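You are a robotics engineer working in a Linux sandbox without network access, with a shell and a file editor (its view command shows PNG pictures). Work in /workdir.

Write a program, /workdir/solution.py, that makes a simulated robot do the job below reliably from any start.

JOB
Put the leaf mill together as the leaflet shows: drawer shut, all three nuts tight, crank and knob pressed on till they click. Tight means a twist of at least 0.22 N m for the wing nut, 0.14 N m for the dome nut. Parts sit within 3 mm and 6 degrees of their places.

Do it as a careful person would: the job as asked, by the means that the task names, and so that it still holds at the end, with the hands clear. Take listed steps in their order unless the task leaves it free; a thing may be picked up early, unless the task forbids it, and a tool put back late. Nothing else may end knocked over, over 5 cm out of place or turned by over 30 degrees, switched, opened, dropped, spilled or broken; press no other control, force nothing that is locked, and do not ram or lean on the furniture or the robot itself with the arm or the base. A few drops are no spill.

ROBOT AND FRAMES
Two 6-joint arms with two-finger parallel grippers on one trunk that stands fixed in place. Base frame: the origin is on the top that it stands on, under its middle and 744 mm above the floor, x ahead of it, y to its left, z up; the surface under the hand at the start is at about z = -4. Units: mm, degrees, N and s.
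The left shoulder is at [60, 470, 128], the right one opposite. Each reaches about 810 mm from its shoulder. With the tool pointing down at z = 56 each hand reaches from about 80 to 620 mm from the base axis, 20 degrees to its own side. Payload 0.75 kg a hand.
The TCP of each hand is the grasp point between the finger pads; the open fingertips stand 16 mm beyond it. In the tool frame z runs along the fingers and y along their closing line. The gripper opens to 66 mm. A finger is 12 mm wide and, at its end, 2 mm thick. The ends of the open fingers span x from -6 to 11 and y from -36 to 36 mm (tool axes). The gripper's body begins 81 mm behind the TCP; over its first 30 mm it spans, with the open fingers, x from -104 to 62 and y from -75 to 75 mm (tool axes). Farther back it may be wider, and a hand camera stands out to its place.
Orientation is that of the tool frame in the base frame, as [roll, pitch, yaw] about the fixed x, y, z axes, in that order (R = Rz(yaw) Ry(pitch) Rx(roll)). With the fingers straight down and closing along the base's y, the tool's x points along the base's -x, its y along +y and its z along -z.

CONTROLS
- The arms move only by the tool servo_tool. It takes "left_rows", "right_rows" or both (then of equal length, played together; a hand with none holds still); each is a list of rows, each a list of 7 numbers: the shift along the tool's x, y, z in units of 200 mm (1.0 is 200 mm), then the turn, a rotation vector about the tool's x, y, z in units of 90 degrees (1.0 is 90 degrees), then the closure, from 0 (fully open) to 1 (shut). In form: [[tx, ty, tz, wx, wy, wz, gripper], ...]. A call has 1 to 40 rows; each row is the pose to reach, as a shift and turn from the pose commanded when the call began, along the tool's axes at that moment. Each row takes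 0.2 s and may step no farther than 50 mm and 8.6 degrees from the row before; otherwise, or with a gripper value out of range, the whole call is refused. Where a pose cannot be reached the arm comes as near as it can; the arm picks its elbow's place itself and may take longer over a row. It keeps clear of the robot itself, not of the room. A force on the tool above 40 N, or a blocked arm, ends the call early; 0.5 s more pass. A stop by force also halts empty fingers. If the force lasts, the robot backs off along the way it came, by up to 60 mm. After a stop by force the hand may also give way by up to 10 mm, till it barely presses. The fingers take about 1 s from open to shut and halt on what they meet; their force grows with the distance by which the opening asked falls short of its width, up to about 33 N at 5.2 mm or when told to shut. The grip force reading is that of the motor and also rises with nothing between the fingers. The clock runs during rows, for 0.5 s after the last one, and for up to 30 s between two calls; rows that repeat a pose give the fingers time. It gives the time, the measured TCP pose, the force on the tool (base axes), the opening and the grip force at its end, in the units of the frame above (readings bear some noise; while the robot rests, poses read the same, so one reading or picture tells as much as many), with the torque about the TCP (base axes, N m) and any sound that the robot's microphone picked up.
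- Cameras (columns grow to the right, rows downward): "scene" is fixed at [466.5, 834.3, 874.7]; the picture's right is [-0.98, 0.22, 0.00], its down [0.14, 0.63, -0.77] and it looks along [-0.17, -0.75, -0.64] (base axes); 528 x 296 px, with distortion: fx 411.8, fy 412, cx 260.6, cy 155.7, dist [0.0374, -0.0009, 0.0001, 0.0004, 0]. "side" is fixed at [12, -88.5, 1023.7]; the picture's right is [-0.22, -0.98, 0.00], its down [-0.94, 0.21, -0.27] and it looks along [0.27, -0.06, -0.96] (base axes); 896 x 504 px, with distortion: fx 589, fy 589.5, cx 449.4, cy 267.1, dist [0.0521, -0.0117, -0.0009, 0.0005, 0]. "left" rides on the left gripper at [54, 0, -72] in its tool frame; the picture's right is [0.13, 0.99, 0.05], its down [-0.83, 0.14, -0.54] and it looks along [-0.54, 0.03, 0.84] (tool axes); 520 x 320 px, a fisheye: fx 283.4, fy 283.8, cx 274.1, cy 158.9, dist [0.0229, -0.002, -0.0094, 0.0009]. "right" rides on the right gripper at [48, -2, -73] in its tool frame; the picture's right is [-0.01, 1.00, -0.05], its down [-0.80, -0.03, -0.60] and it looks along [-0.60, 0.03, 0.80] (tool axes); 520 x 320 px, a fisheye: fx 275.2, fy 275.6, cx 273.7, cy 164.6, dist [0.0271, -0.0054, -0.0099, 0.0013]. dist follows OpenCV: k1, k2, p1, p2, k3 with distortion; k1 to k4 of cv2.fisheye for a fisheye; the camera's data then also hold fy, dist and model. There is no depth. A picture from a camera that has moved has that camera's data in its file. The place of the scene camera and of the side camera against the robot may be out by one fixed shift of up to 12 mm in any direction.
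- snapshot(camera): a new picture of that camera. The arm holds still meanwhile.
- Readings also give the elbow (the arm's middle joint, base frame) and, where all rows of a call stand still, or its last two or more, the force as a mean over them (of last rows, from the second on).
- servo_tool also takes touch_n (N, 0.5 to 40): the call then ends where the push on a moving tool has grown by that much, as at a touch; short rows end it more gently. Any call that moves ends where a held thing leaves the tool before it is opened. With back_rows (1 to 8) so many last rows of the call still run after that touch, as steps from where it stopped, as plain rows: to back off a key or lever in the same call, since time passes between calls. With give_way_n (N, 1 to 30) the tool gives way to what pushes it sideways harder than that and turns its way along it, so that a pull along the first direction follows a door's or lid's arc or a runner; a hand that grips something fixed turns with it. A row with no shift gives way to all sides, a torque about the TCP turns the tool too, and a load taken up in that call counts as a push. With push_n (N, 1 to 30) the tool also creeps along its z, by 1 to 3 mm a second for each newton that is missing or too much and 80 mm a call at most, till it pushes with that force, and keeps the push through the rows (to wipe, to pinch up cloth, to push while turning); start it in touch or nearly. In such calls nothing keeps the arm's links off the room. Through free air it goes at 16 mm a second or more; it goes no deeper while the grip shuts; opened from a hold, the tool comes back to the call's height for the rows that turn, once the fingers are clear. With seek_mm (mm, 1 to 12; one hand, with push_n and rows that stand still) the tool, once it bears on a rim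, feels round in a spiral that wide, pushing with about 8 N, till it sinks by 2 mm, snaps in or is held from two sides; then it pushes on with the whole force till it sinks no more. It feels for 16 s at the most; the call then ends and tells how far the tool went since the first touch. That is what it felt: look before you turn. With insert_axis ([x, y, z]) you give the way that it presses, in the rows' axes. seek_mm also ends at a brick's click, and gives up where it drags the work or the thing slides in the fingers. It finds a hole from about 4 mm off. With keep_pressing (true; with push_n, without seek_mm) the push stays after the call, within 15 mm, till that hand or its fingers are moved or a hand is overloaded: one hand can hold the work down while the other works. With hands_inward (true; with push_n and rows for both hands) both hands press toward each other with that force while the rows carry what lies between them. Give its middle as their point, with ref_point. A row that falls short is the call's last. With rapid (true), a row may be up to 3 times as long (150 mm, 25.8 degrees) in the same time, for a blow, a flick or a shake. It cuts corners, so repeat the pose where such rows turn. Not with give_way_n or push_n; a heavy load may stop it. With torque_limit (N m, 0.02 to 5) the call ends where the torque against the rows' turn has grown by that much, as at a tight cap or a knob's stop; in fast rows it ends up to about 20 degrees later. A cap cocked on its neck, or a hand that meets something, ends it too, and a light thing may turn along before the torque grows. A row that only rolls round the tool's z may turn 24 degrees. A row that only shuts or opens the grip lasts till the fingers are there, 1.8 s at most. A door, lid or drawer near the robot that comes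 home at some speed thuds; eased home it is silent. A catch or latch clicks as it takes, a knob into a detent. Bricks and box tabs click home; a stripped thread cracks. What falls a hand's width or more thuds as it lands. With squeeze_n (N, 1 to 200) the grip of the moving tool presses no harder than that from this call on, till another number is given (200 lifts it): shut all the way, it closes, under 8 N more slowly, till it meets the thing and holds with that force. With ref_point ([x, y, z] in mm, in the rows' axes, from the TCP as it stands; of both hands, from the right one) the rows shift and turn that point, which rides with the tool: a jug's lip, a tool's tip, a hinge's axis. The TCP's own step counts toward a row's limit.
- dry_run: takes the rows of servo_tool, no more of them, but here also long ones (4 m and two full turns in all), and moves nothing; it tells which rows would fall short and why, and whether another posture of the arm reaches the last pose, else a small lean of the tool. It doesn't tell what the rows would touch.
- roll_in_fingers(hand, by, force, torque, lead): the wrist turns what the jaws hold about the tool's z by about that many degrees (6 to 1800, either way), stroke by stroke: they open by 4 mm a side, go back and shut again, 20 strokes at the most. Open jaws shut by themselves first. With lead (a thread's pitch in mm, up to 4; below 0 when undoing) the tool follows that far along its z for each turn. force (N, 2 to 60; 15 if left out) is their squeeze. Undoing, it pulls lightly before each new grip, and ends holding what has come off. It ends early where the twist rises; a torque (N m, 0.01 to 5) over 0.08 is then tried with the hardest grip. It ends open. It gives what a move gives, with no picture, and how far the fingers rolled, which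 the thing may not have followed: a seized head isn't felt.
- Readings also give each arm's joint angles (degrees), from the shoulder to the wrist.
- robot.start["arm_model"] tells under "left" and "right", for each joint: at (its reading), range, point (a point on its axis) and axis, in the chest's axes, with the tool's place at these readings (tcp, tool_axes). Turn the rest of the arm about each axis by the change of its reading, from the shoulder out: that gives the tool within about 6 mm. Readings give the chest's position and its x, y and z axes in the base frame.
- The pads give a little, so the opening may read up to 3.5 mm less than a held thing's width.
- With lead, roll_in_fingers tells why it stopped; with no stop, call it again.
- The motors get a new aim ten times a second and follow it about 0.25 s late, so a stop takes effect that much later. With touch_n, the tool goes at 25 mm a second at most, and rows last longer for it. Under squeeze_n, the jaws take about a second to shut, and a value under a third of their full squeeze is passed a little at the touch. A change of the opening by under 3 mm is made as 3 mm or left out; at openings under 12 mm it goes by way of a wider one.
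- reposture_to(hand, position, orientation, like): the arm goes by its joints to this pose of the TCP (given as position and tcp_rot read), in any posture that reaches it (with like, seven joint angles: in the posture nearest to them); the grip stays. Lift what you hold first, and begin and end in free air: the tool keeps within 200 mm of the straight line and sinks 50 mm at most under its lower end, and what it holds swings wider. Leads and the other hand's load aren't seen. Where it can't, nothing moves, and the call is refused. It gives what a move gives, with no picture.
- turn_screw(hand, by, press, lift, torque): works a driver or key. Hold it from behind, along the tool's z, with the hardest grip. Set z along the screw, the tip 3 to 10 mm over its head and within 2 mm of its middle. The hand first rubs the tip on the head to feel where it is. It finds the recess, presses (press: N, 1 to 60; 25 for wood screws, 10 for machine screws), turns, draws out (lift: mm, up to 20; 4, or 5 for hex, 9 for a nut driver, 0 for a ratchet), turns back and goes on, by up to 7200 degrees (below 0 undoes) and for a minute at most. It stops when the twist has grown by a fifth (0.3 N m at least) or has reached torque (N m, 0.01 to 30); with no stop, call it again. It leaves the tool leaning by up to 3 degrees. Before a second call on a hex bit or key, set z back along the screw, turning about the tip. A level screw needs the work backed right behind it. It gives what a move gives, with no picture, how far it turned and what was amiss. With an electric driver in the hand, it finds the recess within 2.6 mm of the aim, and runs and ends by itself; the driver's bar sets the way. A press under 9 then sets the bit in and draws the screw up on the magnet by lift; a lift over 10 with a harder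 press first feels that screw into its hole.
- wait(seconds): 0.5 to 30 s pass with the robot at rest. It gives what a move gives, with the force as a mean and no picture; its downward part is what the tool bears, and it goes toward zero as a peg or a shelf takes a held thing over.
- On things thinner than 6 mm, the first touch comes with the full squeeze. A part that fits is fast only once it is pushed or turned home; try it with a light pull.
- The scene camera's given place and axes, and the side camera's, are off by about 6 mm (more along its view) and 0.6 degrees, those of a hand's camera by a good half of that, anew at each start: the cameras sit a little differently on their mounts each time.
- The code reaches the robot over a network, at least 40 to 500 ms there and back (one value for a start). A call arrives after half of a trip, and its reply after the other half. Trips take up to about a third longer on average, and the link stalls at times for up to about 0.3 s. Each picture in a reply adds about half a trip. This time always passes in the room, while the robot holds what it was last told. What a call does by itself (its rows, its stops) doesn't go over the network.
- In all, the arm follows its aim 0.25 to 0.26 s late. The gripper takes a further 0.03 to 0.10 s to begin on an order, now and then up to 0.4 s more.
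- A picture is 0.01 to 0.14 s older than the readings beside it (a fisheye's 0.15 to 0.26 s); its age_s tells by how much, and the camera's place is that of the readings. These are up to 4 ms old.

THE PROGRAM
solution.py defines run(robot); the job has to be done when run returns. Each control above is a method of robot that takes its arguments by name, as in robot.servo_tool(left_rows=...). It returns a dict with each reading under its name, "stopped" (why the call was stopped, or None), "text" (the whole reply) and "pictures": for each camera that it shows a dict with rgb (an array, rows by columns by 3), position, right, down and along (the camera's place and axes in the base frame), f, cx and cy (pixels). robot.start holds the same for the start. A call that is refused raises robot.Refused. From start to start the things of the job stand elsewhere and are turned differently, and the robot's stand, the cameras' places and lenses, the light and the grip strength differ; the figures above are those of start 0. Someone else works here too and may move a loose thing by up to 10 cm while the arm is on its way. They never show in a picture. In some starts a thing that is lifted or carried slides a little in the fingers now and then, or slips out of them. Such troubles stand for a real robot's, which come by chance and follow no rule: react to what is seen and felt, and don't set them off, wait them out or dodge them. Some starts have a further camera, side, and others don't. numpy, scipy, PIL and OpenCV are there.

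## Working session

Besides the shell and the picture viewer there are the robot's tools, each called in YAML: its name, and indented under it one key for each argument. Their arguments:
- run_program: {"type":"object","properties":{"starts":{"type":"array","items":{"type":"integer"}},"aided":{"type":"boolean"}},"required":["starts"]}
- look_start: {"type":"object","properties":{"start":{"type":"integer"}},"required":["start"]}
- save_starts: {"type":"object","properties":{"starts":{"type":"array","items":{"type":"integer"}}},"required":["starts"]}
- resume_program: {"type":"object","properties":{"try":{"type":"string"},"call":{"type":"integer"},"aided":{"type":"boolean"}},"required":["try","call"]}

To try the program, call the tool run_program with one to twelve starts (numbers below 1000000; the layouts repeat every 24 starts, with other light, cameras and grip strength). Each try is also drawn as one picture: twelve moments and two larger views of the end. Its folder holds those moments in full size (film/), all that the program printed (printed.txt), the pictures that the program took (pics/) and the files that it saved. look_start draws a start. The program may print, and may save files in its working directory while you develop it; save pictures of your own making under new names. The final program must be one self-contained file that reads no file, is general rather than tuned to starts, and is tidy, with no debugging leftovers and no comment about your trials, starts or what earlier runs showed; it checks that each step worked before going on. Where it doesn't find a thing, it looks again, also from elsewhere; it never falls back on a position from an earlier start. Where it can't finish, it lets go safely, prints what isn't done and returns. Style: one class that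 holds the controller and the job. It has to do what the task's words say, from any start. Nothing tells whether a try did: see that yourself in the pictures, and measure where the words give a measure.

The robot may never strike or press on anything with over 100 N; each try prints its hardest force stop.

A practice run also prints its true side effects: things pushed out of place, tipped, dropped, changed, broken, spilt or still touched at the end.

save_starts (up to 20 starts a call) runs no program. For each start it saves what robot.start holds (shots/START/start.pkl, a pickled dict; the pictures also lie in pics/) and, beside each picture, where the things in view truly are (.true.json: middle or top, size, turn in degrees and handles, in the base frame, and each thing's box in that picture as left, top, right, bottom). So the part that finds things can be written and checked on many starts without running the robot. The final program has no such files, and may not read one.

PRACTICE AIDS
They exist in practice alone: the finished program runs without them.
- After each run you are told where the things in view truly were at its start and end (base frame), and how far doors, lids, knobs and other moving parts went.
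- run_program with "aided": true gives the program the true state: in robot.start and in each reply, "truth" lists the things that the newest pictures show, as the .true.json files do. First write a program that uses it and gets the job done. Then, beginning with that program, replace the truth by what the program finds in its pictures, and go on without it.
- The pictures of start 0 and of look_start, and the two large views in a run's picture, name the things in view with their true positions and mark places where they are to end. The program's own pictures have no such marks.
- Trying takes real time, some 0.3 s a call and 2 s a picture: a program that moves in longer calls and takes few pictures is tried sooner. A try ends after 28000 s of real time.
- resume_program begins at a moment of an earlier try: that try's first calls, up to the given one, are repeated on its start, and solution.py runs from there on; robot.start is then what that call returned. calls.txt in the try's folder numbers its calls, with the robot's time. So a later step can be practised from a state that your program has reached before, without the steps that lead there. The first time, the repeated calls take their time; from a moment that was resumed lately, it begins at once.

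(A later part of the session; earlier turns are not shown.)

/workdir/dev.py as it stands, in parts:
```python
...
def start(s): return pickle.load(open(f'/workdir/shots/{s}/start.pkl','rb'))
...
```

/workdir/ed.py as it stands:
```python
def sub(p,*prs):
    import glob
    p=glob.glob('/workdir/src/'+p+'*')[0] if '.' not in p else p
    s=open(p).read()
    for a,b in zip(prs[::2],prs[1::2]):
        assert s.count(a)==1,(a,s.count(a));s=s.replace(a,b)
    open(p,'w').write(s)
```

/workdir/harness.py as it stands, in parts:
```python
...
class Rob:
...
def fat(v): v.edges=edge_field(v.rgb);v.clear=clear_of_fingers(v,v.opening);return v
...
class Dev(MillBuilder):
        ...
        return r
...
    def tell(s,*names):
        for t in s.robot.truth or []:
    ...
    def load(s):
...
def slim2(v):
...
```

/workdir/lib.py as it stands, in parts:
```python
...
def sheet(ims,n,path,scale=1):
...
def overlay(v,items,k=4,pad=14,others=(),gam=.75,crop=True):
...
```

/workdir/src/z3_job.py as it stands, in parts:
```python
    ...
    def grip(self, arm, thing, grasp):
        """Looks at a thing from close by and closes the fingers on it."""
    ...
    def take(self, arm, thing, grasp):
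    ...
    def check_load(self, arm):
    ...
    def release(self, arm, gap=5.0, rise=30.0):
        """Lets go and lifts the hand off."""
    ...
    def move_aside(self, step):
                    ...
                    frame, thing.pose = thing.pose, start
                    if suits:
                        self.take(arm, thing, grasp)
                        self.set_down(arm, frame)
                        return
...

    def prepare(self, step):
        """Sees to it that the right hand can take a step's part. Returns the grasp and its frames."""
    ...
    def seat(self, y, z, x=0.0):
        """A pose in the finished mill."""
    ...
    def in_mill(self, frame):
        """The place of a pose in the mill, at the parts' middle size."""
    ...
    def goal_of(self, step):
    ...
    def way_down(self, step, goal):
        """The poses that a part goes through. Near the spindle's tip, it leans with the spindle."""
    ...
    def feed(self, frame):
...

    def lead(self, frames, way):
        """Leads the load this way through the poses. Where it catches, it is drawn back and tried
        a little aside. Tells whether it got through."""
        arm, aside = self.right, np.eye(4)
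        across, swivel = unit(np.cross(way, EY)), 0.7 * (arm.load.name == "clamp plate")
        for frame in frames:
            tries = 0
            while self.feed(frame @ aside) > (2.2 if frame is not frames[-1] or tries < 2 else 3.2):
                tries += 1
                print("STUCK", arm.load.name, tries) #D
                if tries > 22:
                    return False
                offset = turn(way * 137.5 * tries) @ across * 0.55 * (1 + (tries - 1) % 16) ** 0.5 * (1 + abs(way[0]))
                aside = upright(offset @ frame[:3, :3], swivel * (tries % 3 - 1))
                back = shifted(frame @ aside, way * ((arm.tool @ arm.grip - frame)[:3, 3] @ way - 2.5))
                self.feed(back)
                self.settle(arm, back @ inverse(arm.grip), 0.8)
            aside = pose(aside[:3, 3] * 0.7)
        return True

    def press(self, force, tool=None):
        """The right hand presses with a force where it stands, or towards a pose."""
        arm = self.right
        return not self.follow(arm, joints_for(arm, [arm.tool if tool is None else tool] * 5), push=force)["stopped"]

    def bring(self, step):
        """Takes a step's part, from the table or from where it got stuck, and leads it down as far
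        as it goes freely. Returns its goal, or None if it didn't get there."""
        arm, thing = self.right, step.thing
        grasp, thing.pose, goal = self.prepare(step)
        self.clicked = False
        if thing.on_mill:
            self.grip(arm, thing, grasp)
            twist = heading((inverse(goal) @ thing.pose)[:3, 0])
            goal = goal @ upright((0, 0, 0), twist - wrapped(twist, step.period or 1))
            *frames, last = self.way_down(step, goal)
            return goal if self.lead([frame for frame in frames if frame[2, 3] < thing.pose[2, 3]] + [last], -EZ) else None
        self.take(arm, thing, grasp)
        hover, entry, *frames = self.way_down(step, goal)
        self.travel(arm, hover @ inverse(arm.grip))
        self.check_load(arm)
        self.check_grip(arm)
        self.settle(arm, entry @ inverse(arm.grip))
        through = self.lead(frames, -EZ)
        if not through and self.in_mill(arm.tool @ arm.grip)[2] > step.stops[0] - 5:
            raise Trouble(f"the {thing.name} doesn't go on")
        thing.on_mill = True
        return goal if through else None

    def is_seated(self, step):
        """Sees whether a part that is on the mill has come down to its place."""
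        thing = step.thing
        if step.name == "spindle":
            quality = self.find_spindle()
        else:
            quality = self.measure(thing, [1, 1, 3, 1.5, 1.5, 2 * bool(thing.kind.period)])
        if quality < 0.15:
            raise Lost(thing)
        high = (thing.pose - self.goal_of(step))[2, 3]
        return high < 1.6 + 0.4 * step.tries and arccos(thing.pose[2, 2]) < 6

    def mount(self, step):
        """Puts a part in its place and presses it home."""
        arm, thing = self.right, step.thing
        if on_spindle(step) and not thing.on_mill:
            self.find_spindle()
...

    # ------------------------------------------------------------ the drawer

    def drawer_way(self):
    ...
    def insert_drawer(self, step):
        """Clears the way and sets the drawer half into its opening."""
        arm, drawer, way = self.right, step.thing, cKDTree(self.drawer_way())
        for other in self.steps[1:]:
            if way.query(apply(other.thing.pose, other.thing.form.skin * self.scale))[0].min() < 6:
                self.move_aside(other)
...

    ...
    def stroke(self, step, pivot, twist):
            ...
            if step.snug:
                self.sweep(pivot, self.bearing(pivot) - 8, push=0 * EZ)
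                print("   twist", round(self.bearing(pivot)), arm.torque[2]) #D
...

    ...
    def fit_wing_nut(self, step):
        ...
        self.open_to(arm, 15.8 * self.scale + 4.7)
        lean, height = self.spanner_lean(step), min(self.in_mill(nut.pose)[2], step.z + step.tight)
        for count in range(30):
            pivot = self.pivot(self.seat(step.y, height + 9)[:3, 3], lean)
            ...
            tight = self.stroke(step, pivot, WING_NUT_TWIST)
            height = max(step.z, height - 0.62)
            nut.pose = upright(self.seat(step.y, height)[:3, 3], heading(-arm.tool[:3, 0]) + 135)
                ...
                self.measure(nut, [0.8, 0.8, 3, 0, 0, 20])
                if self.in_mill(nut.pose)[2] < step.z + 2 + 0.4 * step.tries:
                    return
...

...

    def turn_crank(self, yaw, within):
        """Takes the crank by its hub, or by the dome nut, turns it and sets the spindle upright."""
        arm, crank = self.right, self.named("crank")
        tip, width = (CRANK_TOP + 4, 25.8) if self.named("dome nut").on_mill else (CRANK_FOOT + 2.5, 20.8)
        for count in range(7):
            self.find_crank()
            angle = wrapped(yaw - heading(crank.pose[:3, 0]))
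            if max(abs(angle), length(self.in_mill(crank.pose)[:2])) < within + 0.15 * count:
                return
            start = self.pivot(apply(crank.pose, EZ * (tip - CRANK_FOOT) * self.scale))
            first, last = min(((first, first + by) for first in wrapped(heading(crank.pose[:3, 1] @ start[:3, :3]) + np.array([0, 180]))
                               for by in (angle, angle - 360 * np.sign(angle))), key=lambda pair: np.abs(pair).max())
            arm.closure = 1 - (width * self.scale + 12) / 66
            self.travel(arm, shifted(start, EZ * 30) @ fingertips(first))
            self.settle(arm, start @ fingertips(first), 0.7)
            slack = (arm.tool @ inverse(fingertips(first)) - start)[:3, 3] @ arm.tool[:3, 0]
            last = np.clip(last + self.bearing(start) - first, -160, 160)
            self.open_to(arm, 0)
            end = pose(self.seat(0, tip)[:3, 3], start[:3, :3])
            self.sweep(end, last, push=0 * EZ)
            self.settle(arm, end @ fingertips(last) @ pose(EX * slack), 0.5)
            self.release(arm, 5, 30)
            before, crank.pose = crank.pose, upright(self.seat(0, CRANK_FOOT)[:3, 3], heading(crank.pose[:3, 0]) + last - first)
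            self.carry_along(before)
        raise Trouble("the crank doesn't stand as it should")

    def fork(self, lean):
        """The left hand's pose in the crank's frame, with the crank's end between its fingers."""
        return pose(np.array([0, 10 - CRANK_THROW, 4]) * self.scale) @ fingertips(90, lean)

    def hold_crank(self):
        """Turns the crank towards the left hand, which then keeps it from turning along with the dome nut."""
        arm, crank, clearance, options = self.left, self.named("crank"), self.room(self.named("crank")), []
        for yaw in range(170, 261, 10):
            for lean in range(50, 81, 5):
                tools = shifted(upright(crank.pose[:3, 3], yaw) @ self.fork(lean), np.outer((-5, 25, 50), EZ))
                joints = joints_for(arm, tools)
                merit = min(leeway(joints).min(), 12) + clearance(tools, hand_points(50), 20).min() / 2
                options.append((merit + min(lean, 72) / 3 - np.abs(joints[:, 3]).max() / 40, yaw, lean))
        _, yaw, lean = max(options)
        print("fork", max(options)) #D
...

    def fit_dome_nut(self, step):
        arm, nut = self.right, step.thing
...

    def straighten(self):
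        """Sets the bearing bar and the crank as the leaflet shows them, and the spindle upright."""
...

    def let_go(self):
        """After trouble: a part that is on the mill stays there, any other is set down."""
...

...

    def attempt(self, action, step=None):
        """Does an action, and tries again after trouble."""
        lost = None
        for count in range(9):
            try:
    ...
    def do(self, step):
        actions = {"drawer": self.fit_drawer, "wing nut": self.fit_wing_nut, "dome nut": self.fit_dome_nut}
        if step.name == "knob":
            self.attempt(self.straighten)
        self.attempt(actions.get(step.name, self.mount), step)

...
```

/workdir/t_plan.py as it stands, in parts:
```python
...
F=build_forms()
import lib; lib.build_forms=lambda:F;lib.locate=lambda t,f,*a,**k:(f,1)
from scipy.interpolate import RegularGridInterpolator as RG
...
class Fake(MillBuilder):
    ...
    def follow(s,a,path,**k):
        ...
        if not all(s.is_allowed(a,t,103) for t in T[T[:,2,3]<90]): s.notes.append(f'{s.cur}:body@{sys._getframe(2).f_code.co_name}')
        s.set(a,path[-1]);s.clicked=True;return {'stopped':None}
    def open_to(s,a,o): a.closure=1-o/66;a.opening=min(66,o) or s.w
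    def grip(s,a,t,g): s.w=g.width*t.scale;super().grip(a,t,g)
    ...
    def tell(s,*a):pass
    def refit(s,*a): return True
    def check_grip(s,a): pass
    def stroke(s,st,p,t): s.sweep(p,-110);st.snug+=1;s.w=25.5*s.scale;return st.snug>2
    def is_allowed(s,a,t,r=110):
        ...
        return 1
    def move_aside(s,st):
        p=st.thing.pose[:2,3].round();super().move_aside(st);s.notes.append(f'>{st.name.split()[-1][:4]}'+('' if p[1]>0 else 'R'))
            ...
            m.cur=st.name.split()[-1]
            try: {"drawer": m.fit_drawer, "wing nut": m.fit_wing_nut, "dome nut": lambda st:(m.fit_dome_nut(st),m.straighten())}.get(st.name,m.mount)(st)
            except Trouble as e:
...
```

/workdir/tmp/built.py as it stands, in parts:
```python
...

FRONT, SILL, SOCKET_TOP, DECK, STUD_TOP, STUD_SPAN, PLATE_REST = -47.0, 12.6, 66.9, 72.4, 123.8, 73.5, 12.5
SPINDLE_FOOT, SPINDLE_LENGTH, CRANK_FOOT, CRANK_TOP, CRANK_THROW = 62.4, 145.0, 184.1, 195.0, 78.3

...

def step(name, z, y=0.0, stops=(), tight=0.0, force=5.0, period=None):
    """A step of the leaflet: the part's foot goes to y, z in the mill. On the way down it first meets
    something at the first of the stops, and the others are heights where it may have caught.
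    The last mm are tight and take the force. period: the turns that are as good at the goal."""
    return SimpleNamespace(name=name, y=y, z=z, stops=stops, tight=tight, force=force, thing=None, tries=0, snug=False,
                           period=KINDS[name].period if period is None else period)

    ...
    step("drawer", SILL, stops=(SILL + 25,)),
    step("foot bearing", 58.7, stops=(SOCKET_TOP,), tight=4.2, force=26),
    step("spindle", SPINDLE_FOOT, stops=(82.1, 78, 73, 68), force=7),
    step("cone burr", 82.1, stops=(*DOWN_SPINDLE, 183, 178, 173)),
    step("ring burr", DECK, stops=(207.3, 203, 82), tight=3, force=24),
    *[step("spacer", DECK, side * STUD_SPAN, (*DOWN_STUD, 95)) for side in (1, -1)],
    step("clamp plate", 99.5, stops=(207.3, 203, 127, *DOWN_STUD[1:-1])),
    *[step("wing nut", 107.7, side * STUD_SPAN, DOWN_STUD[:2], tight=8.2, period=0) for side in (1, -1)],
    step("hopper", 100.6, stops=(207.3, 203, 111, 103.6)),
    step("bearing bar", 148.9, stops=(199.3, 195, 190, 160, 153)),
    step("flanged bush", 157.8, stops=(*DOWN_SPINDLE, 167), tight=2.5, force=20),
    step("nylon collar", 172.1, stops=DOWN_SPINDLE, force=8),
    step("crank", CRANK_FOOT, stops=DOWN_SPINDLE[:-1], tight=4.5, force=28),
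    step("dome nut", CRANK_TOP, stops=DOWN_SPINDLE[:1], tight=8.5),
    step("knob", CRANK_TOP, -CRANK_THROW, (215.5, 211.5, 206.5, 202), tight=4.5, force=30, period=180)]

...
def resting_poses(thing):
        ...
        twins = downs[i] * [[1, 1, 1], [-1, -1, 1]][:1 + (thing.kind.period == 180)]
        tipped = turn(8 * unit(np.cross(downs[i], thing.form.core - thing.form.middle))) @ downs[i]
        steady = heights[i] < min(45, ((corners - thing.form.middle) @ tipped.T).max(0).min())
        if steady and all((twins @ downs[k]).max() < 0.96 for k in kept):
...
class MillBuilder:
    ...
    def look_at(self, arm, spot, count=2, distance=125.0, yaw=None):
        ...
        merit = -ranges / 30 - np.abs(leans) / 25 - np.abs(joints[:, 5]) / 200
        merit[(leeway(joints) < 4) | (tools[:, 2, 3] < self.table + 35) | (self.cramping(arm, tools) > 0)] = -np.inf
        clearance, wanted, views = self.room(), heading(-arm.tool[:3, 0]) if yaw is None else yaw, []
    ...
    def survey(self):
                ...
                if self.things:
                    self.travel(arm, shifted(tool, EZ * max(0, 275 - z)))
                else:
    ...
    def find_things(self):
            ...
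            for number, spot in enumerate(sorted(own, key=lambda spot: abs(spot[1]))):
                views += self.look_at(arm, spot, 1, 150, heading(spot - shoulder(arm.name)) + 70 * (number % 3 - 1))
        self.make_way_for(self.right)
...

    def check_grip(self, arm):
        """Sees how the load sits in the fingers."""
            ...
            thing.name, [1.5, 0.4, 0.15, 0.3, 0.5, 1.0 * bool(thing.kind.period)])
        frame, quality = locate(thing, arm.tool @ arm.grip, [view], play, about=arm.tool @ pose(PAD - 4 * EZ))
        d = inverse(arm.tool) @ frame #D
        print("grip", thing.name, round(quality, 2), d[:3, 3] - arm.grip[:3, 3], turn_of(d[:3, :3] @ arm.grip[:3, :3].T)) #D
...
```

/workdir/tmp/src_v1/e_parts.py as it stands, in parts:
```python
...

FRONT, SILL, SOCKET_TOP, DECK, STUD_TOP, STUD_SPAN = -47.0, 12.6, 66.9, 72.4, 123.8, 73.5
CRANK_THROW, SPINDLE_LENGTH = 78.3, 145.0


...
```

```bash
cd /workdir && python3 - <<'E'
from ed import sub
sub('harness.py','''    def tell(s,*names):''','''    def likely_poses(s,thing,chart,views,rests):
        if s.steps[0].thing:
            s.k+=1;pickle.dump(([slim2(v) for v in views],[(t.name,t.pose,t.scale,t.on_mill) for t in s.things],[t is thing for t in s.things].index(True),s.table,s.robot.truth),open(f'search{s.k:03d}.pkl','wb'))
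        return super().likely_poses(thing,chart,views,rests)
    def tell(s,*names):''')
E
cat > solution.py <<'E'
import sys; sys.path.insert(0,'/workdir')
from harness import *
def run(robot):
    sys.stdout=open('log.txt','w',buffering=1)
    m=Dev(Rob(robot));tag=m.load()
    try: m.mount(m.steps[1]) if tag=='drawer' else m.fit_drawer(m.steps[0])
    except Lost as e:
        try: m.find_again(e.thing)
        except Exception: traceback.print_exc(file=sys.stdout)
E
grep SAVED runs/038_start3/log.txt; sed -n 204p runs/038_start2/calls.txt
```

```text
SAVED found call 131 319.8
SAVED drawer call 271 620.0
204 506.8 s wait
```

resume_program:
  try: "038_start2"
  call: 204
  aided: true

```text
start 2: the program ran to its end; ended at 584 s after 30 calls; force stops 0; side effects: none; picture: runs/039_start2/film.png
truly, at the start (base frame, mm): powder drawer middle [393.0, 71.0, 13.0], turned 99.0 degrees; foot bearing middle [126.0, -193.0, 2.0], turned -74.0 degrees; spindle middle [494.0, -383.0, 66.0], turned 95.0 degrees; cone burr middle [221.0, -213.0, 3.0], turned -117.0 degrees; ring burr middle [215.0, -473.0, 4.0], turned -78.0 degrees; spacer middle [332.0, 249.0, 4.0], turned -129.0 degrees; spacer middle [297.0, 210.0, 4.0], turned -69.0 degrees; clamp plate middle [436.0, -87.0, 5.0], turned 75.0 degrees; copper hopper middle [203.0, 70.0, 18.0], turned -80.0 degrees; bearing bar middle [378.0, -280.0, -2.0], turned -85.0 degrees; flanged bush middle [210.0, -345.0, -3.0], turned -81.0 degrees; nylon collar middle [281.0, 147.0, -4.0], turned -55.0 degrees; wing nut middle [316.0, -245.0, 0.0], turned -112.0 degrees; wing nut middle [374.0, 181.0, 0.0], turned -44.0 degrees; crank middle [448.0, -257.0, 6.0], turned -67.0 degrees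; dome nut middle [265.0, -422.0, 0.0], turned -78.0 degrees
truly, at the end (base frame, mm): powder drawer middle [304.0, -112.0, 24.0], turned -88.0 degrees; foot bearing middle [169.0, -147.0, 2.0], turned -74.0 degrees; spindle middle [494.0, -383.0, 66.0], turned 95.0 degrees; cone burr middle [221.0, -213.0, 3.0], turned -117.0 degrees; ring burr middle [215.0, -473.0, 4.0], turned -78.0 degrees; spacer middle [332.0, 249.0, 4.0], turned -129.0 degrees; spacer middle [297.0, 210.0, 4.0], turned -69.0 degrees; clamp plate middle [436.0, -87.0, 5.0], turned 75.0 degrees; copper hopper middle [203.0, 70.0, 18.0], turned -80.0 degrees; bearing bar middle [378.0, -280.0, -2.0], turned -85.0 degrees; flanged bush middle [210.0, -345.0, -3.0], turned -81.0 degrees; nylon collar middle [281.0, 147.0, -4.0], turned -55.0 degrees; wing nut middle [316.0, -245.0, 0.0], turned -112.0 degrees; wing nut middle [374.0, 181.0, 0.0], turned -44.0 degrees; crank middle [448.0, -257.0, 6.0], turned -67.0 degrees; dome nut middle [265.0, -422.0, 0.0], turned -78.0 degrees
```

```bash
cd /workdir && cat > t_search.py <<'E'
from harness import *
F=build_forms()
import lib; lib.build_forms=lambda:F
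def loads(f):
    V,T,i,z,tr=pickle.load(open(f,'rb'));m=MillBuilder(SimpleNamespace(start=pickle.load(open('/workdir/shots/0/start.pkl','rb'))));m.table=z
    for n,p,c,o in T:
        m.scale=c;t=m.new_thing(n);t.pose=p;t.on_mill=o;m.things.append(t)
    m.mill=m.things[0];return m,m.things[i],[fat(v) for v in V],tr
E
python3 - <<'E'
from t_search import *
import glob
m,t,V,tr=loads(glob.glob('runs/039_start2/search*')[0])
print([x for x in tr if x['name']=='foot bearing'])
R=resting_poses(t);print([(r[2,:3].round(2),r[2,3].round(1)) for r in R])
true=pose((169,-147,m.table))
sheet([overlay(v,[(t,true)],k=1,crop=False) for v in V],2,'tmp/a.png')
ch=Chart(V,m.table,*np.clip([t.pose[:2,3]-190,t.pose[:2,3]+190],*TABLE))
for r in R: print([(round(s,2),f[:2,3].round()) for s,f in ch.spots(t,shifted(r,EZ*m.table),np.arange(0,360 if abs(r[2,2])<.9 else 1,12),4)])
print(m.likeness(t,true,V),tint_of(t,true,V),m.is_free(t,true))
E
```

```text
[{'name': 'foot bearing', 'centre': [169.0, -147.0, 2.0], 'size': [18.0, 18.0, 23.0], 'yaw': -74.0, 'tilt': 0, 'foot_top_z': [-10.0, 14.0]}]
[(array([-1.,  0.,  0.]), np.float64(8.4))]
[(0.36, array([ 209., -354.])), (0.35, array([ 303., -172.])), (0.35, array([ 209., -331.])), (0.35, array([ 196., -350.]))]
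0.49958667656650857 [-0.91  0.12  0.75] True
```

View /workdir/tmp/a.png

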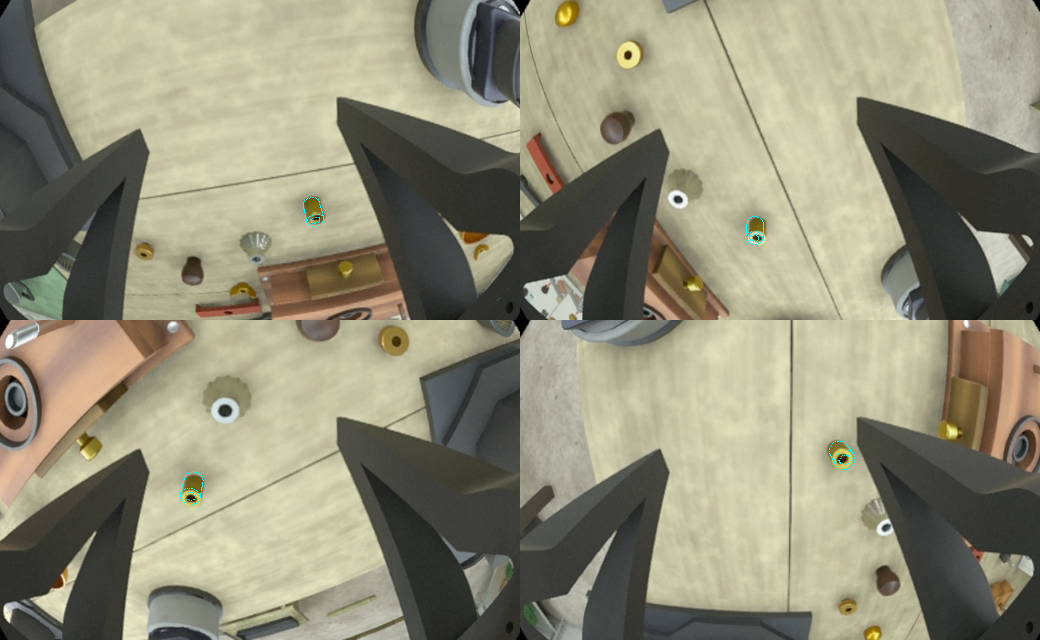

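```bash
cd /workdir && python3 - <<'E'
import re,glob,pickle,numpy as np
for s in range(6):
    L=open(f'runs/038_start{s}/log.txt').read().split('\n');o=[];z=None;last=None
    for l in L:
        if l.startswith('   off'): z=l.split()[-1]
        if l.startswith('STUCK'):
            n=l.split()[-2]
            if n!=last:o.append('|'+n);last=n
            o.append(z[:-2])
        if l.startswith('grip '):
            v=np.array(re.findall(r'-?\d+\.\d*',l),float)
            if np.abs(v[1:4]).max()>1.2 or v[0]<.25: o.append('\n   '+re.sub(' +',' ',l)+'\n')
    print(s,*o)
from harness import *
for s,n in((2,'foot bearing'),(5,'wing nut')):
    p=None
    for f in sorted(glob.glob(f'runs/038_start{s}/v*.pkl'))[:95]:
        tr=pickle.load(open(f,'rb'))[2];c=[x['centre'][:2] for x in tr if x['name']==n and x['centre'][2]<15 and (s==2 or x['centre'][1]<-300)]
        if c and c!=p: print(s,f[-14:],c);p=c
E
sed -n '/STEP dome/,/STEP knob/p' runs/038_start1/log.txt | grep -E "^  #.*torque_limit|twist|TRUE dome" | sed -E 's/.*Tz (-?[0-9.]+) o [0-9. ]*(.{0,40}).*/T\1\2/; s/   twist (-?[0-9]+) / \1:/; s/TRUE dome nut.*mill z \[ ?([0-9.]+).*/z\1\n/' | tr -d '\n' | sed 's/z/\nz/g' | cut -c1-260
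```

```text
0 
   grip drawer 0.29 [ 1.21 1.09 -1.3 ] [-0.46 1.27 1.11]
 |drawer 13 12 13 13 11 14
1 
   grip drawer 0.39 [ 1.37 1.11 -1.31] [-0.53 0.95 1.16]
 |drawer 14 13 13 15 12 15 |spacer 108 |plate 106 102 |nut 123 122 124 119 
   grip hopper 0.57 [ 0.18 -6.35 -2.55] [ 5.32 -0.68 3.03]
 
   grip hopper 0.54 [-3.56 5.04 -1.12] [-3.44 -2.26 2.74]
 |bush 197
2 
   grip drawer 0.29 [ 1.74 0.59 -0.55] [0.18 1.09 0.22]
 
   grip drawer 0.37 [ 1.48 0.39 -2.27] [0.75 3. 0.17]
 |drawer 14 12
3 |drawer 13 12 13 13 10 14
4 
   grip drawer 0.41 [ 0.74 -0.68 -1.27] [0.87 0.61 0.1 ]
 |bearing 66 |burr 197 |spacer 105 |plate 125 124 124 125 125 124 107 107 107 107 107 109 108 109 109 109 107 107 107 107 
   grip hopper 0.42 [-0.44 -2.53 -0.33] [ 1.79 -1.12 -1.38]
 |bush 196 196 196 196 196 196 163 162 |collar 200 |crank 196 196 197 196 197 196 197 196 196 196 197 196 196 196 196 197 196 196
5 
   grip drawer 0.34 [ 0.27 -0.5 -1.4 ] [ 0.72 0.87 -0.61]
 |drawer 13 |bearing 65 65 66 66 |burr 180 |spacer 125 102 |plate 123 106 106 106 106 
   grip hopper 0.39 [ 0.02 -4.44 -1.9 ] [ 3.18 1.08 -0.51]
 
   grip hopper 0.5 [-1.52 -2.25 1.69] [ 1.09 -1.49 -0.76]
 |bush 207 197 164 |collar 197 197 197 |crank 196 186
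2 2/v001_pre.pkl [[169.0, -147.0]]
5 5/v001_pre.pkl [[340.0, -486.0]]
T0.04['stopped in row 8 (right hand): the tor
z202.94 123:0.07 115:0.06 108:0.04 100:0.01 93:0.02 85:0.04 77:0.02 70:0.05 63:0.03 55:0.07 48:0.05 40:0.05 32:0.04 24:0.01 16:0.0 9:0.04 1:0.03 -7:0.02 -14:0.04 -22:0.03 -30:0.06 -38:0.06 -45:0.05 -53:0.03 -61:0.03 -68:0.02 -76:0.03 -84:0.01 -91:0.05 -99:0.08
z201.94T0.04T0.03T0.0
z200.93T0.01T0.03T0.05
z200.93T0.02T0.04T0.05
z199.93T0.06T0.02T0.01
z198.92T0.02T0.04T0.04
z197.92T0.02T0.02T0.05
z196.91T0.0T0.03T0.06
z196.91T-0.06['stopped in row 4 (right hand): the tor
z196.91 123:0.15 116:0.17 109:0.25 103:0.25 98:0.49
z195.91
z195.91
z195.91
```

```bash
cd /workdir; for s in 0 3 4; do sed -n '/^grip drawer/,/  tip \[/p' runs/038_start$s/log.txt | grep -v miss | grep "touch_n\|off\|STUCK\|grip" | sed -E 's/.* F (\[[^]]*\]).*/F\1/; s/ +/ /g; s/\[ /[/g; s/, /,/g' | tr '\n' ' ' | sed 's/STUCK drawer/\nS/g'; echo; echo; done
```

```text
grip drawer 0.29 [1.21 1.09 -1.3 ] [-0.46 1.27 1.11] grip drawer 0.36 [0.46 0.36 -0.79] [-0.41 0.55 -0.08] F[-2.6,-0.1,2.2]  off [-0.9 -0.9 0.5] z 13.1 F[-7.5,-5.6,2.0]  off [-10. 0.3 0.2] z 13.5 
S 1 F[1.6,2.0,0.1]  off [2.4 -0.9 -0.1] z 12.4 F[-7.8,-4.4,3.7]  off [-10.2 0.3 -0.1] z 12.4 
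S 2 F[2.1,2.9,-1.2]  off [-1.3 -1.5 0.1] z 13.5 F[-4.6,-3.0,0.4]  off [-9.9 1.9 -0.3] z 13.1 
S 3 F[1.6,2.0,-1.9]  off [0.1 0.2 -1.4] z 13.1 F[-6.3,-5.0,0.2]  off [-9.6 1.5 -0.8] z 13.7 
S 4 F[1.5,3.4,0.2]  off [1.3 1.1 1.3] z 12.4 F[-5.7,-5.0,2.5]  off [-10.2 1.4 0.4] z 11.5 
S 5 F[1.2,3.3,-1.4]  off [-0.6 -1.4 -0.7] z 14.7 F[-7.1,-4.0,1.2]  off [-10.7 1.6 -0.6] z 14.8 
S 6 F[1.4,2.8,-0.6]  off [0.6 -0.2 0.8] z 13.4 F[-1.5,-1.2,-0.8]  off [-0.9 0.5 0.2] z 12.8 F[-1.1,-3.9,0.2]  off [-0.7 0.1 0.5] z 13.4 F[-1.9,-2.5,0.9]  off [-2.1 -0.4 -0.3] z 12.7 

grip drawer 0.34 [0.58 0.37 -0.72] [0.12 1.3 0.36] grip drawer 0.34 [0.46 0.05 -0.26] [-0.02 0.73 -0.02] F[-1.6,0.7,3.4]  off [-0.6 1.4 0.7] z 13.3 F[-7.6,-6.1,3.0]  off [-9.6 1.2 -0.2] z 13.2 
S 1 F[1.1,3.7,-1.6]  off [1.9 0.2 -0.5] z 12.0 F[-5.7,-4.9,2.8]  off [-9.7 0.5 -0.2] z 12.3 
S 2 F[1.2,3.8,-1.5]  off [0.1 0.8 -0.7] z 12.8 F[-4.7,-4.7,0.5]  off [-9.4 1.3 0.1] z 13.5 
S 3 F[2.0,3.4,-1.5]  off [0.3 0.1 0.5] z 15.0 F[-5.7,-5.2,1.0]  off [-9.8 0.9 -1. ] z 13.4 
S 4 F[1.8,3.8,-1.2]  off [1.9 -0.3 0.4] z 11.6 F[-7.1,-6.2,3.5]  off [-10. 1.4 -0.4] z 10.7 
S 5 F[1.5,3.0,-1.1]  off [-0.1 0.4 -0.4] z 15.0 F[-6.4,-4.8,0.3]  off [-10.2 2.3 -0.6] z 14.8 
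S 6 F[2.0,4.0,-1.4]  off [0.4 0.7 -1.5] z 11.1 F[-0.3,-2.4,-0.4]  off [-0.6 1.3 0.3] z 12.9 F[-0.9,-2.6,-0.6]  off [-0.5 0.7 0.2] z 13.0 F[-1.6,-3.1,-1.0]  off [0.8 0.6 -0.4] z 12.5 

grip drawer 0.32 [0.34 -0.14 -0.69] [-0.12 -0.13 -0.07] grip drawer 0.41 [0.74 -0.68 -1.27] [0.87 0.61 0.1 ] F[-0.9,0.9,3.8]  off [0.2 0.6 1.4] z 14.0 F[-1.3,-1.8,0.3]  off [-1.7 0.1 -0. ] z 13.3 F[-1.9,-2.5,-0.1]  off [-1.5 -0.3 -0.4] z 12.9 F[-1.8,-2.8,-0.4]  off [-0.4 -0.6 0. ] z 13.3 
```

```bash
cd /workdir && grep -h -B1 'pressed 2[48]' runs/038_start[145]/log.txt | grep -o 'F \[[^]]*\]\|pressed 2.' | tr '\n' ' '; python3 - <<'E'
from t_plan import *
m=Fake(0)
print()
for x,y in((292,-75),(356,-75),(292,-209),(356,-209)):
    for yaw in(180,200):
        print(x,y,yaw,*[joints_for(m.left,[upright((x,y,180),yaw)@m.fork(l)])[0].round() for l in(60,75)])
    mid=np.array([x,y-78,203]);o=[]
    for yaw in range(0,360,30):
        for r in(-90,90):
            j=joints_for(m.right,[pose(mid,hand_axes(yaw,90)@turn(EZ*r))@pose((-4,0,-4-b)) for b in(0,45)])
            if leeway(j).min()>5:o.append((yaw,r,j[0,3:].round().tolist()))
    print('   ',o)
E
```

```text
F [3.4, 4.4, 22.5] pressed 24 F [4.9, 2.8, 21.9] pressed 24 F [4.0, 8.3, 15.6] pressed 24 F [-0.3, -0.1, 26.5] pressed 28 F [1.7, 0.8, 27.8] pressed 28 
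292 -75 180 [-54.   8. 106. -68.  31.  87.] [ -51.   10.  115. -105.   38.  123.]
292 -75 200 [-67.   2. 113. -34.   3.  37.] [ -66.    4.  123. -163.   19.  166.]
    [(0, -90, [-93.0, 86.0, 42.0]), (0, 90, [-94.0, 86.0, -137.0]), (30, -90, [-126.0, 63.0, 56.0]), (30, 90, [-127.0, 62.0, -123.0]), (60, 90, [163.0, 51.0, -81.0]), (90, -90, [111.0, 72.0, 126.0]), (90, 90, [110.0, 72.0, -54.0]), (120, -90, [85.0, 95.0, 136.0]), (120, 90, [85.0, 95.0, -44.0]), (330, -90, [-77.0, 108.0, 34.0]), (330, 90, [-76.0, 108.0, -145.0])]
356 -75 180 [-47.  15.  95. -64.  38.  85.] [-44.  17. 104. -96.  43. 116.]
356 -75 200 [-58.   8. 106. -57.  11.  65.] [ -57.    9.  116. -139.   21.  146.]
    [(0, -90, [-101.0, 78.0, 42.0]), (0, 90, [-101.0, 78.0, -137.0]), (30, -90, [-140.0, 56.0, 63.0]), (30, 90, [-142.0, 55.0, -116.0]), (60, -90, [151.0, 53.0, 106.0]), (60, 90, [149.0, 53.0, -73.0]), (90, -90, [106.0, 74.0, 130.0]), (90, 90, [105.0, 75.0, -49.0]), (120, -90, [84.0, 98.0, 141.0]), (120, 90, [84.0, 98.0, -38.0]), (330, -90, [-82.0, 101.0, 32.0]), (330, 90, [-82.0, 101.0, -148.0])]
292 -209 180 [-63.  29.  75. -49.  28.  61.] [-62.  28.  86. -99.  26. 110.]
292 -209 200 [-74.  25.  81.  10.  11. -10.] [ -74.   24.   92.  173.    8. -173.]
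    [(0, -90, [-96.0, 84.0, 48.0]), (0, 90, [-97.0, 84.0, -132.0]), (60, -90, [117.0, 67.0, 124.0]), (60, 90, [116.0, 68.0, -55.0]), (90, -90, [86.0, 92.0, 128.0]), (90, 90, [86.0, 92.0, -52.0]), (120, -90, [69.0, 110.0, 130.0]), (120, 90, [70.0, 110.0, -50.0]), (330, -90, [-76.0, 102.0, 46.0]), (330, 90, [-76.0, 102.0, -134.0])]
356 -209 180 [-57.  36.  62. -48.  36.  60.] [-56.  35.  74. -88.  31.  99.]
356 -209 200 [-66.  29.  73. -11.  15.  14.] [ -66.   28.   85. -145.    7.  148.]
    [(0, -90, [-110.0, 73.0, 51.0]), (0, 90, [-111.0, 73.0, -129.0]), (60, -90, [117.0, 69.0, 122.0]), (60, 90, [115.0, 70.0, -57.0]), (90, -90, [87.0, 92.0, 131.0]), (90, 90, [87.0, 92.0, -49.0]), (120, -90, [71.0, 112.0, 135.0]), (120, 90, [72.0, 112.0, -44.0]), (330, -90, [-85.0, 95.0, 43.0]), (330, 90, [-85.0, 95.0, -137.0])]
```

```bash
cd /workdir && python3 - <<'E'
from ed import sub
sub('f_','''        tipped = turn(8 * unit(np.cross(downs[i], thing.form.core - thing.form.middle))) @ downs[i]
''','''        tipped = turn(8 * unit(np.cross(downs[i], np.random.default_rng(0).normal(size=(100, 3))))) @ downs[i]
''')
sub('z2','''(tools[:, 2, 3] < self.table + 35)''','''(tools[:, 2, 3] < self.table + 55)''',
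'''self.travel(arm, shifted(tool, EZ * max(0, 275 - z)))''','''self.travel(arm, within_reach(arm, shifted(tool[None], EZ * max(0, 275 - z)))[0])''',
'''views += self.look_at(arm, spot, 1, 150,''','''views += self.look_at(arm, spot, 1, 164,''',
'''    def check_grip(self, arm):''','''    def check_place(self, spot, radius, left_out):
        """Makes sure that nothing has been moved on to a place: the loose things round it are where they were."""
        near = [thing for thing in self.things if thing.kind.grasps and not thing.on_mill and thing is not left_out
                and length((thing.pose[:3, 3] - spot)[:2]) < 100 + radius + thing.form.radius]
        self.make_way_for(arm := self.nearer_arm(spot))
        arm.closure = 0.0
        views = self.look_at(arm, spot, 3, 300) if near else []
        for thing in near:
            if self.likeness(thing, thing.pose, nearest_views(thing, thing.pose, views, 2)) < 0.25:
                self.make_way_for(arm := self.nearer_arm(thing.pose[:3, 3]))
                if not self.refit(thing, self.look_at(arm, thing.pose[:3, 3], 1, 170 + thing.form.radius)):
                    raise Lost(thing)

    def check_grip(self, arm):''',
'''        frame, quality = locate(thing, arm.tool @ arm.grip, [view], play, about=arm.tool @ pose(PAD - 4 * EZ))
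''','''        (frame, quality), slid = (locate(thing, arm.tool @ arm.grip, [view], spread, about=arm.tool @ pose(PAD - 4 * EZ))
                                  for spread in (play, np.maximum(play, [3, 0, 3, 0, 8, 0])))
        print("   wide", round(quality, 2), round(slid[1], 2)) #D
        if slid[1] > quality + 0.07:
            print("SLID") #D
            frame, quality = slid
''')
sub('e_','''def step(name, z, y=0.0, stops=(), tight=0.0, force=5.0, period=None):
    """A step of the leaflet: the part's foot goes to y, z in the mill. On the way down it first meets
    something at the first of the stops, and the others are heights where it may have caught.
    The last mm are tight and take the force. period: the turns that are as good at the goal."""
    return SimpleNamespace(name=name, y=y, z=z, stops=stops, tight=tight, force=force, thing=None, tries=0, snug=False,
''','''def step(name, z, y=0.0, stops=(), tight=0.0, rim=0.0, period=None):
    """A step of the leaflet: the part's foot goes to y, z in the mill. On the way down it first meets
    something at the first of the stops, and the others are heights where it may have caught. If the last
    mm are tight, it is pressed home by a rim of that width. period: the turns that are as good at the goal."""
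    return SimpleNamespace(name=name, y=y, z=z, stops=stops, tight=tight, rim=rim, thing=None, tries=0, snug=False,
''','tight=4.2, force=26','tight=4.2, rim=12.7','73, 68), force=7)','73, 68))','tight=3, force=24','tight=3, rim=47.7',
'tight=2.5, force=20','tight=2.5, rim=16','DOWN_SPINDLE, force=8)','DOWN_SPINDLE)','tight=4.5, force=28','tight=4.5, rim=15.5',' force=30,','',
'step("wing nut", 107.7, side * STUD_SPAN, DOWN_STUD[:2], tight=8.2, period=0)','step("wing nut", 115.9, side * STUD_SPAN, DOWN_STUD[:2], period=0)',
'''FRONT, SILL, SOCKET_TOP, DECK, STUD_TOP, STUD_SPAN, PLATE_REST = -47.0, 12.6, 66.9, 72.4, 123.8, 73.5, 12.5
''','''FRONT, SILL, SOCKET_TOP, DECK, STUD_TOP, STUD_SPAN = -47.0, 12.6, 66.9, 72.4, 123.8, 73.5
PLATE_REST, PLATE_TOP = 12.5, 107.7
''')
s=open('src/z3_job.py').read()
def cut(a,b,new):
    global s
    i=s.index('    def '+a);j=s.index(b,i+5);s=s[:i]+new+s[j:]
cut('lead(','    def press(','''    def lead(self, frames, way):
        """Leads the load this way through the poses. Where it catches, it is drawn back and tried
        a little aside. Tells whether it got through."""
        arm, aside = self.right, np.eye(4)
        across, swivel = unit(np.cross(way, EY)), 0.7 * (arm.load.name == "clamp plate")
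        for frame in frames:
            # The spindle goes aside with the part; a tilt centres the bore's mouth on the shoulder under its thread.
            tries, tilt = 0, 1.8 * (length(self.in_mill(frame) - EZ * 191) < 6)
            while self.feed(frame @ aside) > (2.2 if frame is not frames[-1] or tries < 2 else 3.2):
                tries += 1
                print("STUCK", arm.load.name, tries) #D
                if tries > 22:
                    return False
                offset = turn(way * 137.5 * tries) @ across * [1, 1 + 2 * abs(way[0]), 1] @ frame[:3, :3]
                aside = pose(offset * 0.55 * (1 + (tries - 1) % 14) ** 0.5,
                             turn(np.cross(EZ, offset) * tilt * (1 + tries % 3) + EZ * swivel * (tries % 3 - 1)))
                back = shifted(frame @ aside, way * ((arm.tool @ arm.grip - frame)[:3, 3] @ way - 2.5))
                self.feed(back)
                self.settle(arm, back @ inverse(arm.grip), 0.9)
            aside = pose(aside[:3, 3] * 0.7)
        return True

''')
cut('bring(','    # ------------------------------------------------------------ the drawer','''    def bring(self, step):
        """Takes a step's part, from the table or from where it got stuck, and leads it down as far
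        as it goes freely. Returns its goal, or None if it didn't get there."""
        arm, thing = self.right, step.thing
        grasp, thing.pose, goal = self.prepare(step)
        if thing.on_mill:
            self.grip(arm, thing, grasp)
            twist = heading((inverse(goal) @ thing.pose)[:3, 0])
            goal = goal @ upright((0, 0, 0), twist - wrapped(twist, step.period or 1))
            *frames, last = self.way_down(step, goal)
            return goal if self.lead([frame for frame in frames if frame[2, 3] < thing.pose[2, 3]] + [last], -EZ) else None
        self.take(arm, thing, grasp)
        hover, entry, *frames = self.way_down(step, goal)
        self.travel(arm, hover @ inverse(arm.grip))
        self.check_load(arm)
        self.check_grip(arm)
        self.settle(arm, entry @ inverse(arm.grip))
        self.clicked = False
        through = self.lead(frames, -EZ)
        if not through and self.in_mill(arm.tool @ arm.grip)[2] > step.stops[0] - 5:
            raise Trouble(f"the {thing.name} doesn't go on")
        thing.on_mill = True
        return goal if through else None

    def is_seated(self, step, margin=2.2):
        """Sees whether a part that is on the mill has come down to its place."""
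        thing, goal = step.thing, self.goal_of(step)
        if step.name == "spindle":
            quality = self.find_spindle()
        else:
            thing.pose = shifted(thing.pose, EZ * max(0, (goal - thing.pose)[2, 3]))
            quality = self.measure(thing, [1, 1, 3, 1.5, 1.5, 2 * bool(thing.kind.period)])
        if quality < 0.15:
            raise Lost(thing)
        high = (thing.pose - goal)[2, 3] - 0.4 * step.tries
        seated = high < margin and arccos(thing.pose[2, 2]) < 6
        if seated and high < 2.2 and step.name != "spindle":
            thing.pose = upright((*thing.pose[:2, 3], goal[2, 3]), heading(thing.pose[:3, 0]))
        return seated

    def press_home(self, step, goal):
        """Presses a tight part down with a fingertip on each side of its rim. Returns how high it is left."""
        arm, thing, axes = self.right, step.thing, (goal @ inverse(self.right.grip))[:3, :3]
        top = np.append(thing.pose[:2, 3], goal[2, 3] + thing.form.top * self.scale)
        if step.name == "crank":
            top[2] = self.seat(0, CRANK_TOP)[2, 3]
        end = pose(top, axes) @ pose(EX * np.clip(axes[2, 0] * 20, -5, 5) - PAD)
        self.settle(arm, shifted(end, EZ * 9), 1.5)
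        self.open_to(arm, step.rim * self.scale - 2)
        self.settle(arm, shifted(end, EZ * 7), 0.7)
        self.glide(arm, end, 3, push=0 * EZ)
        for force in (8, 15, 21, 26, 30, 33, 36, 39):
            if self.clicked or arm.force[2] > 32 or not self.press(-EZ * force, end):
                break
            print("   pressed", round(force), arm.force[2], (arm.tool - end)[:3, 3].round(1)) #D
        high = (arm.tool - end)[2, 3]
        self.press(0 * EZ)
        self.glide(arm, shifted(arm.tool, EZ * 6), 4)
        self.open_to(arm, arm.opening + 8)
        return high

    def mount(self, step):
        """Puts a part in its place and presses it home."""
        arm, thing, high = self.right, step.thing, 0.0
        if on_spindle(step) and not thing.on_mill:
            self.find_spindle()
        goal = self.bring(step)
        for force in (5, 10)[:0 if goal is None else 1 + bool(step.tight)]:
            self.press(-EZ * force, goal @ inverse(arm.grip))
            print("   pressed", round(force), (arm.tool @ arm.grip - goal)[:3, 3].round(1)) #D
        self.press(0 * EZ)
        self.release(arm, 4, 3)
        if step.tight and goal is not None and not self.clicked:
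            high = self.press_home(step, goal)
        self.glide(arm, shifted(arm.tool, EZ * (self.seat(0, step.stops[0] + 15) - arm.tool @ arm.grip)[2, 3]), 8)
        unheard = step.name == "crank" and not self.clicked and step.tries < 2
        if not self.is_seated(step, 4 if self.clicked else 2.2) or high > 2 + 0.4 * step.tries or unheard:
            raise Trouble(f"the {thing.name} isn't home")

    def fit_knob(self, step):
        """Sets the knob on its pin and squeezes it home against the crank's underside, which spares the spindle."""
        arm, knob = self.right, step.thing
        self.turn_crank(0, 4)
        if not knob.on_mill or not self.is_seated(step, 7):
            self.bring(step)
            self.release(arm, 4, 35)
            self.find_crank()
        if not self.clicked:
            middle = apply(self.named("crank").pose, np.array([0, -CRANK_THROW, 22]) * self.scale)
            level = pose(middle, self.mill.pose[:3, :3] @ hand_axes(90, 90) @ turn(EZ * 90)) @ pose(EZ * 10 - PAD)
            arm.closure = 0.0
            self.travel(arm, level @ pose(EZ * -50))
            try:
                self.settle(arm, level @ pose(EZ * -30), 1.5)
                self.show(self.look(arm), [knob, self.named("crank")], "pinch", False) #D
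                self.settle(arm, level, 1)
                self.show(self.look(arm), [knob, self.named("crank")], "pinch", False) #D
                self.open_to(arm, 0)
                self.show(self.look(arm), [knob, self.named("crank")], "pinch", False); self.tell("crank") #D
                for force in (4, 8, 0):
                    if not self.clicked or not force:
                        self.press(-EZ * force, level)
                squeezed = arm.opening / self.scale
                print("squeezed", squeezed, self.clicked) #D
            finally:
                self.open_to(arm, 66)
                self.glide(arm, level @ pose(EZ * -50))
            if not self.clicked and (step.tries < 2 or abs(squeezed - 43.4) > 1.5):
                raise Trouble("the knob hasn't clicked")
        knob.pose = self.goal_of(step)

''')
cut('turn_crank(','    def fit_dome_nut(','''    def turn_crank(self, yaw, within):
        """Takes the crank by its hub, or by the dome nut, and turns it to a yaw in the mill."""
        arm, crank = self.right, self.named("crank")
        for count in range(5):
            self.find_crank()
            angle = wrapped(yaw - heading((inverse(self.mill.pose) @ crank.pose)[:3, 0]))
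            if abs(angle) < within + 0.4 * count:
                return
            across = self.bearing_of(crank.pose[:3, 1])
            first, by = min(((first, by) for first in wrapped(across + np.array([0, 180]))
                             for by in (angle, angle - 360 * np.sign(angle))), key=lambda way: max(abs(way[0]), abs(sum(way))))
            pivot = self.grip_top(first)
            last = np.clip(self.bearing(pivot) + by, -160, 160)
            self.sweep(pivot, last, push=0 * EZ)
            self.release(arm, 5, 30)
            before, crank.pose = crank.pose, upright(self.seat(0, CRANK_FOOT)[:3, 3], heading(crank.pose[:3, 0]) + last - first)
            self.carry_along(before)
        raise Trouble("the crank doesn't turn as it should")

    def bearing_of(self, way):
        """The right hand's bearing over the spindle when its camera looks this way."""
        return heading(way @ self.pivot(self.mill.pose[:3, 3])[:3, :3])

    def grip_top(self, bearing):
        """Closes the right hand on the dome nut, or on the crank's hub. Returns the pivot for an upright spindle."""
        arm, crank = self.right, self.named("crank")
        tip, width = (CRANK_TOP + 4.5, 25.8) if self.named("dome nut").on_mill else (CRANK_FOOT + 2.5, 20.8)
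        tool = self.pivot(apply(crank.pose, EZ * (tip - CRANK_FOOT) * self.scale)) @ fingertips(bearing)
        arm.closure = 1 - (width * self.scale + 12) / 66
        self.travel(arm, shifted(tool, EZ * 40))
        self.settle(arm, tool, 0.7)
        self.open_to(arm, 0)
        return self.pivot(self.seat(0, tip)[:3, 3])

    def hold_crank(self):
        """Turns the crank towards the left hand, which then keeps it from turning along with the dome nut."""
        arm, crank = self.left, self.named("crank")
        fork = pose(np.array([0, 10 - CRANK_THROW, 4]) * self.scale) @ fingertips(90, 70)
        self.turn_crank(180, 4)
        self.find_spindle()
        self.make_way_for(arm)
        arm.closure = 0.25
        self.travel(arm, shifted(crank.pose @ fork, EZ * 45))
        view = self.look(arm)
        seen, quality = locate(crank, crank.pose, [view], [2.5, 2.5, 2, 0, 0, 1])
        print("left sees", quality, (seen - crank.pose)[:3, 3], arm.joints) #D
        self.settle(arm, seen @ fork, 1.5)
        self.open_to(arm, 19.2 * self.scale + 3)
        self.show(view, crank, "fork", False); self.show(self.look(arm), crank, "fork", False) #D

''')
cut('straighten(','    def let_go(','''    def straighten_bar(self):
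        """Turns the bearing bar back where the crank has dragged it round."""
        step = next(step for step in self.steps if step.name == "bearing bar")
        bar = step.thing
        for count in range(4):
            self.measure(bar, [2, 2, 0.3, 0, 0, 8])
            twist = wrapped(heading((inverse(self.mill.pose) @ bar.pose)[:3, 0]), 180)
            if abs(twist) < 2.5 + 0.5 * count:
                return
            grasp, bar.pose, _ = self.prepare(step)
            self.grip(self.right, bar, grasp)
            for share in shares(abs(twist) / 10, ease=False):
                self.feed(bar.pose @ upright((0, 0, 0), -twist * share))
            self.release(self.right, 4, 20)
        raise Trouble("the bearing bar isn't straight")

    def straighten(self):
        """Sets the bearing bar and the crank as the leaflet shows them, and the spindle upright. The crank's weight
        draws the spindle over till the bar meets the hopper, so the hopper is first nudged the other way."""
        arm, crank = self.right, self.named("crank")
        for count in range(4):
            self.straighten_bar()
            self.turn_crank(0, 1.2)
            x, y, _ = self.in_mill(crank.pose)
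            if max(abs(x) + 1, abs(y)) < 1.9 + 0.4 * count:
                return
            bearing = wrapped(self.bearing_of(crank.pose[:3, 0]), 180)
            middle = self.grip_top(bearing) @ fingertips(self.bearing(self.pivot(self.mill.pose[:3, 3])))
            for side in (5.5, -1):
                self.glide(arm, shifted(middle, self.mill.pose[:3, 1] * side), 1.5, push=0 * EZ)
            self.settle(arm, shifted(middle, -self.mill.pose[:3, 1]), 0.5)
            self.release(arm, 5, 40)
        raise Trouble("the spindle doesn't stand upright")

''')
open('src/z3_job.py','w').write(s)
sub('z3','''"dome nut": self.fit_dome_nut}
        if step.name == "knob":
            self.attempt(self.straighten)
''','''"dome nut": self.fit_dome_nut, "knob": self.fit_knob}
''','''                    if suits:
''','''                    if suits:
                        self.check_place(frame[:3, 3], thing.form.radius + 15, thing)
''','''        arm, drawer, way = self.right, step.thing, cKDTree(self.drawer_way())
''','''        arm, drawer, way = self.right, step.thing, cKDTree(self.drawer_way())
        self.check_place(self.seat(0, 0, FRONT - 58)[:3, 3], 60, drawer)
''','min(self.in_mill(nut.pose)[2], step.z + step.tight)\n','min(self.in_mill(nut.pose)[2], step.z)\n','height = max(step.z, height - 0.62)','height = max(PLATE_TOP, height - 0.62)',
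'< step.z + 2 + 0.4 * step.tries','< PLATE_TOP + 2 + 0.4 * step.tries',
'''    def attempt(self, action, step=None):''','''    def attempt(self, action, step=None):''','for count in range(9):','for count in range(9 if step else 3):',
'self.sweep(pivot, self.bearing(pivot) - 8, push=0 * EZ)','self.sweep(pivot, self.bearing(pivot) - 20 * twist, push=0 * EZ)')
sub('t_plan.py','''    def refit(s,*a): return True
''','''    def refit(s,*a): return True
    def likeness(s,*a): return 1
''','import lib; lib.build_forms=lambda:F;','import lib; lib.nearest_views=lambda *a:[];lib.build_forms=lambda:F;',
'"dome nut": lambda st:(m.fit_dome_nut(st),m.straighten())}','"dome nut":m.fit_dome_nut,"knob": lambda st:(m.fit_knob(st),m.twist(),m.straighten())}',
's.clicked=True;return','s.clicked=sys._getframe(2).f_code.co_name in("press_home","fit_knob") and sys._getframe(1).f_code.co_name=="press" or s.clicked;return',
'''    def move_aside(s,st):''','''    def twist(s): b=s.named('bearing bar');b.pose=b.pose@upright((0,0,0),9)
    def move_aside(s,st):''','''    def open_to(s,a,o): a.closure=1-o/66;a.opening=min(66,o) or s.w''','''    def open_to(s,a,o): a.closure=1-o/66;a.opening=min(66,o) or s.w''')
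E
(python3 t_plan.py 0 6 8 > tmp/p1.txt &  python3 t_plan.py 10 15 20 > tmp/p2.txt; wait; cat tmp/p1.txt tmp/p2.txt | sed -E 's/ (bar|nut):hit[0-9.]+@(feed|mount|stroke)//g')
```

```text
0 22s >collR >spac >platR >nut knob:hit0.7@feed
6 22s >bushR >spac >nut >hopp knob:hit1.1@feed
8 24s >burrR >spac >platR >nut >hopp knob:hit0.6@feed
10 19s >spac >nut >bush knob:hit0.6@feed
15 23s >spac >platR >nut knob:hit0.6@feed
20 24s >bushR >spac >platR >nut >hopp knob:hit0.5@feed
```

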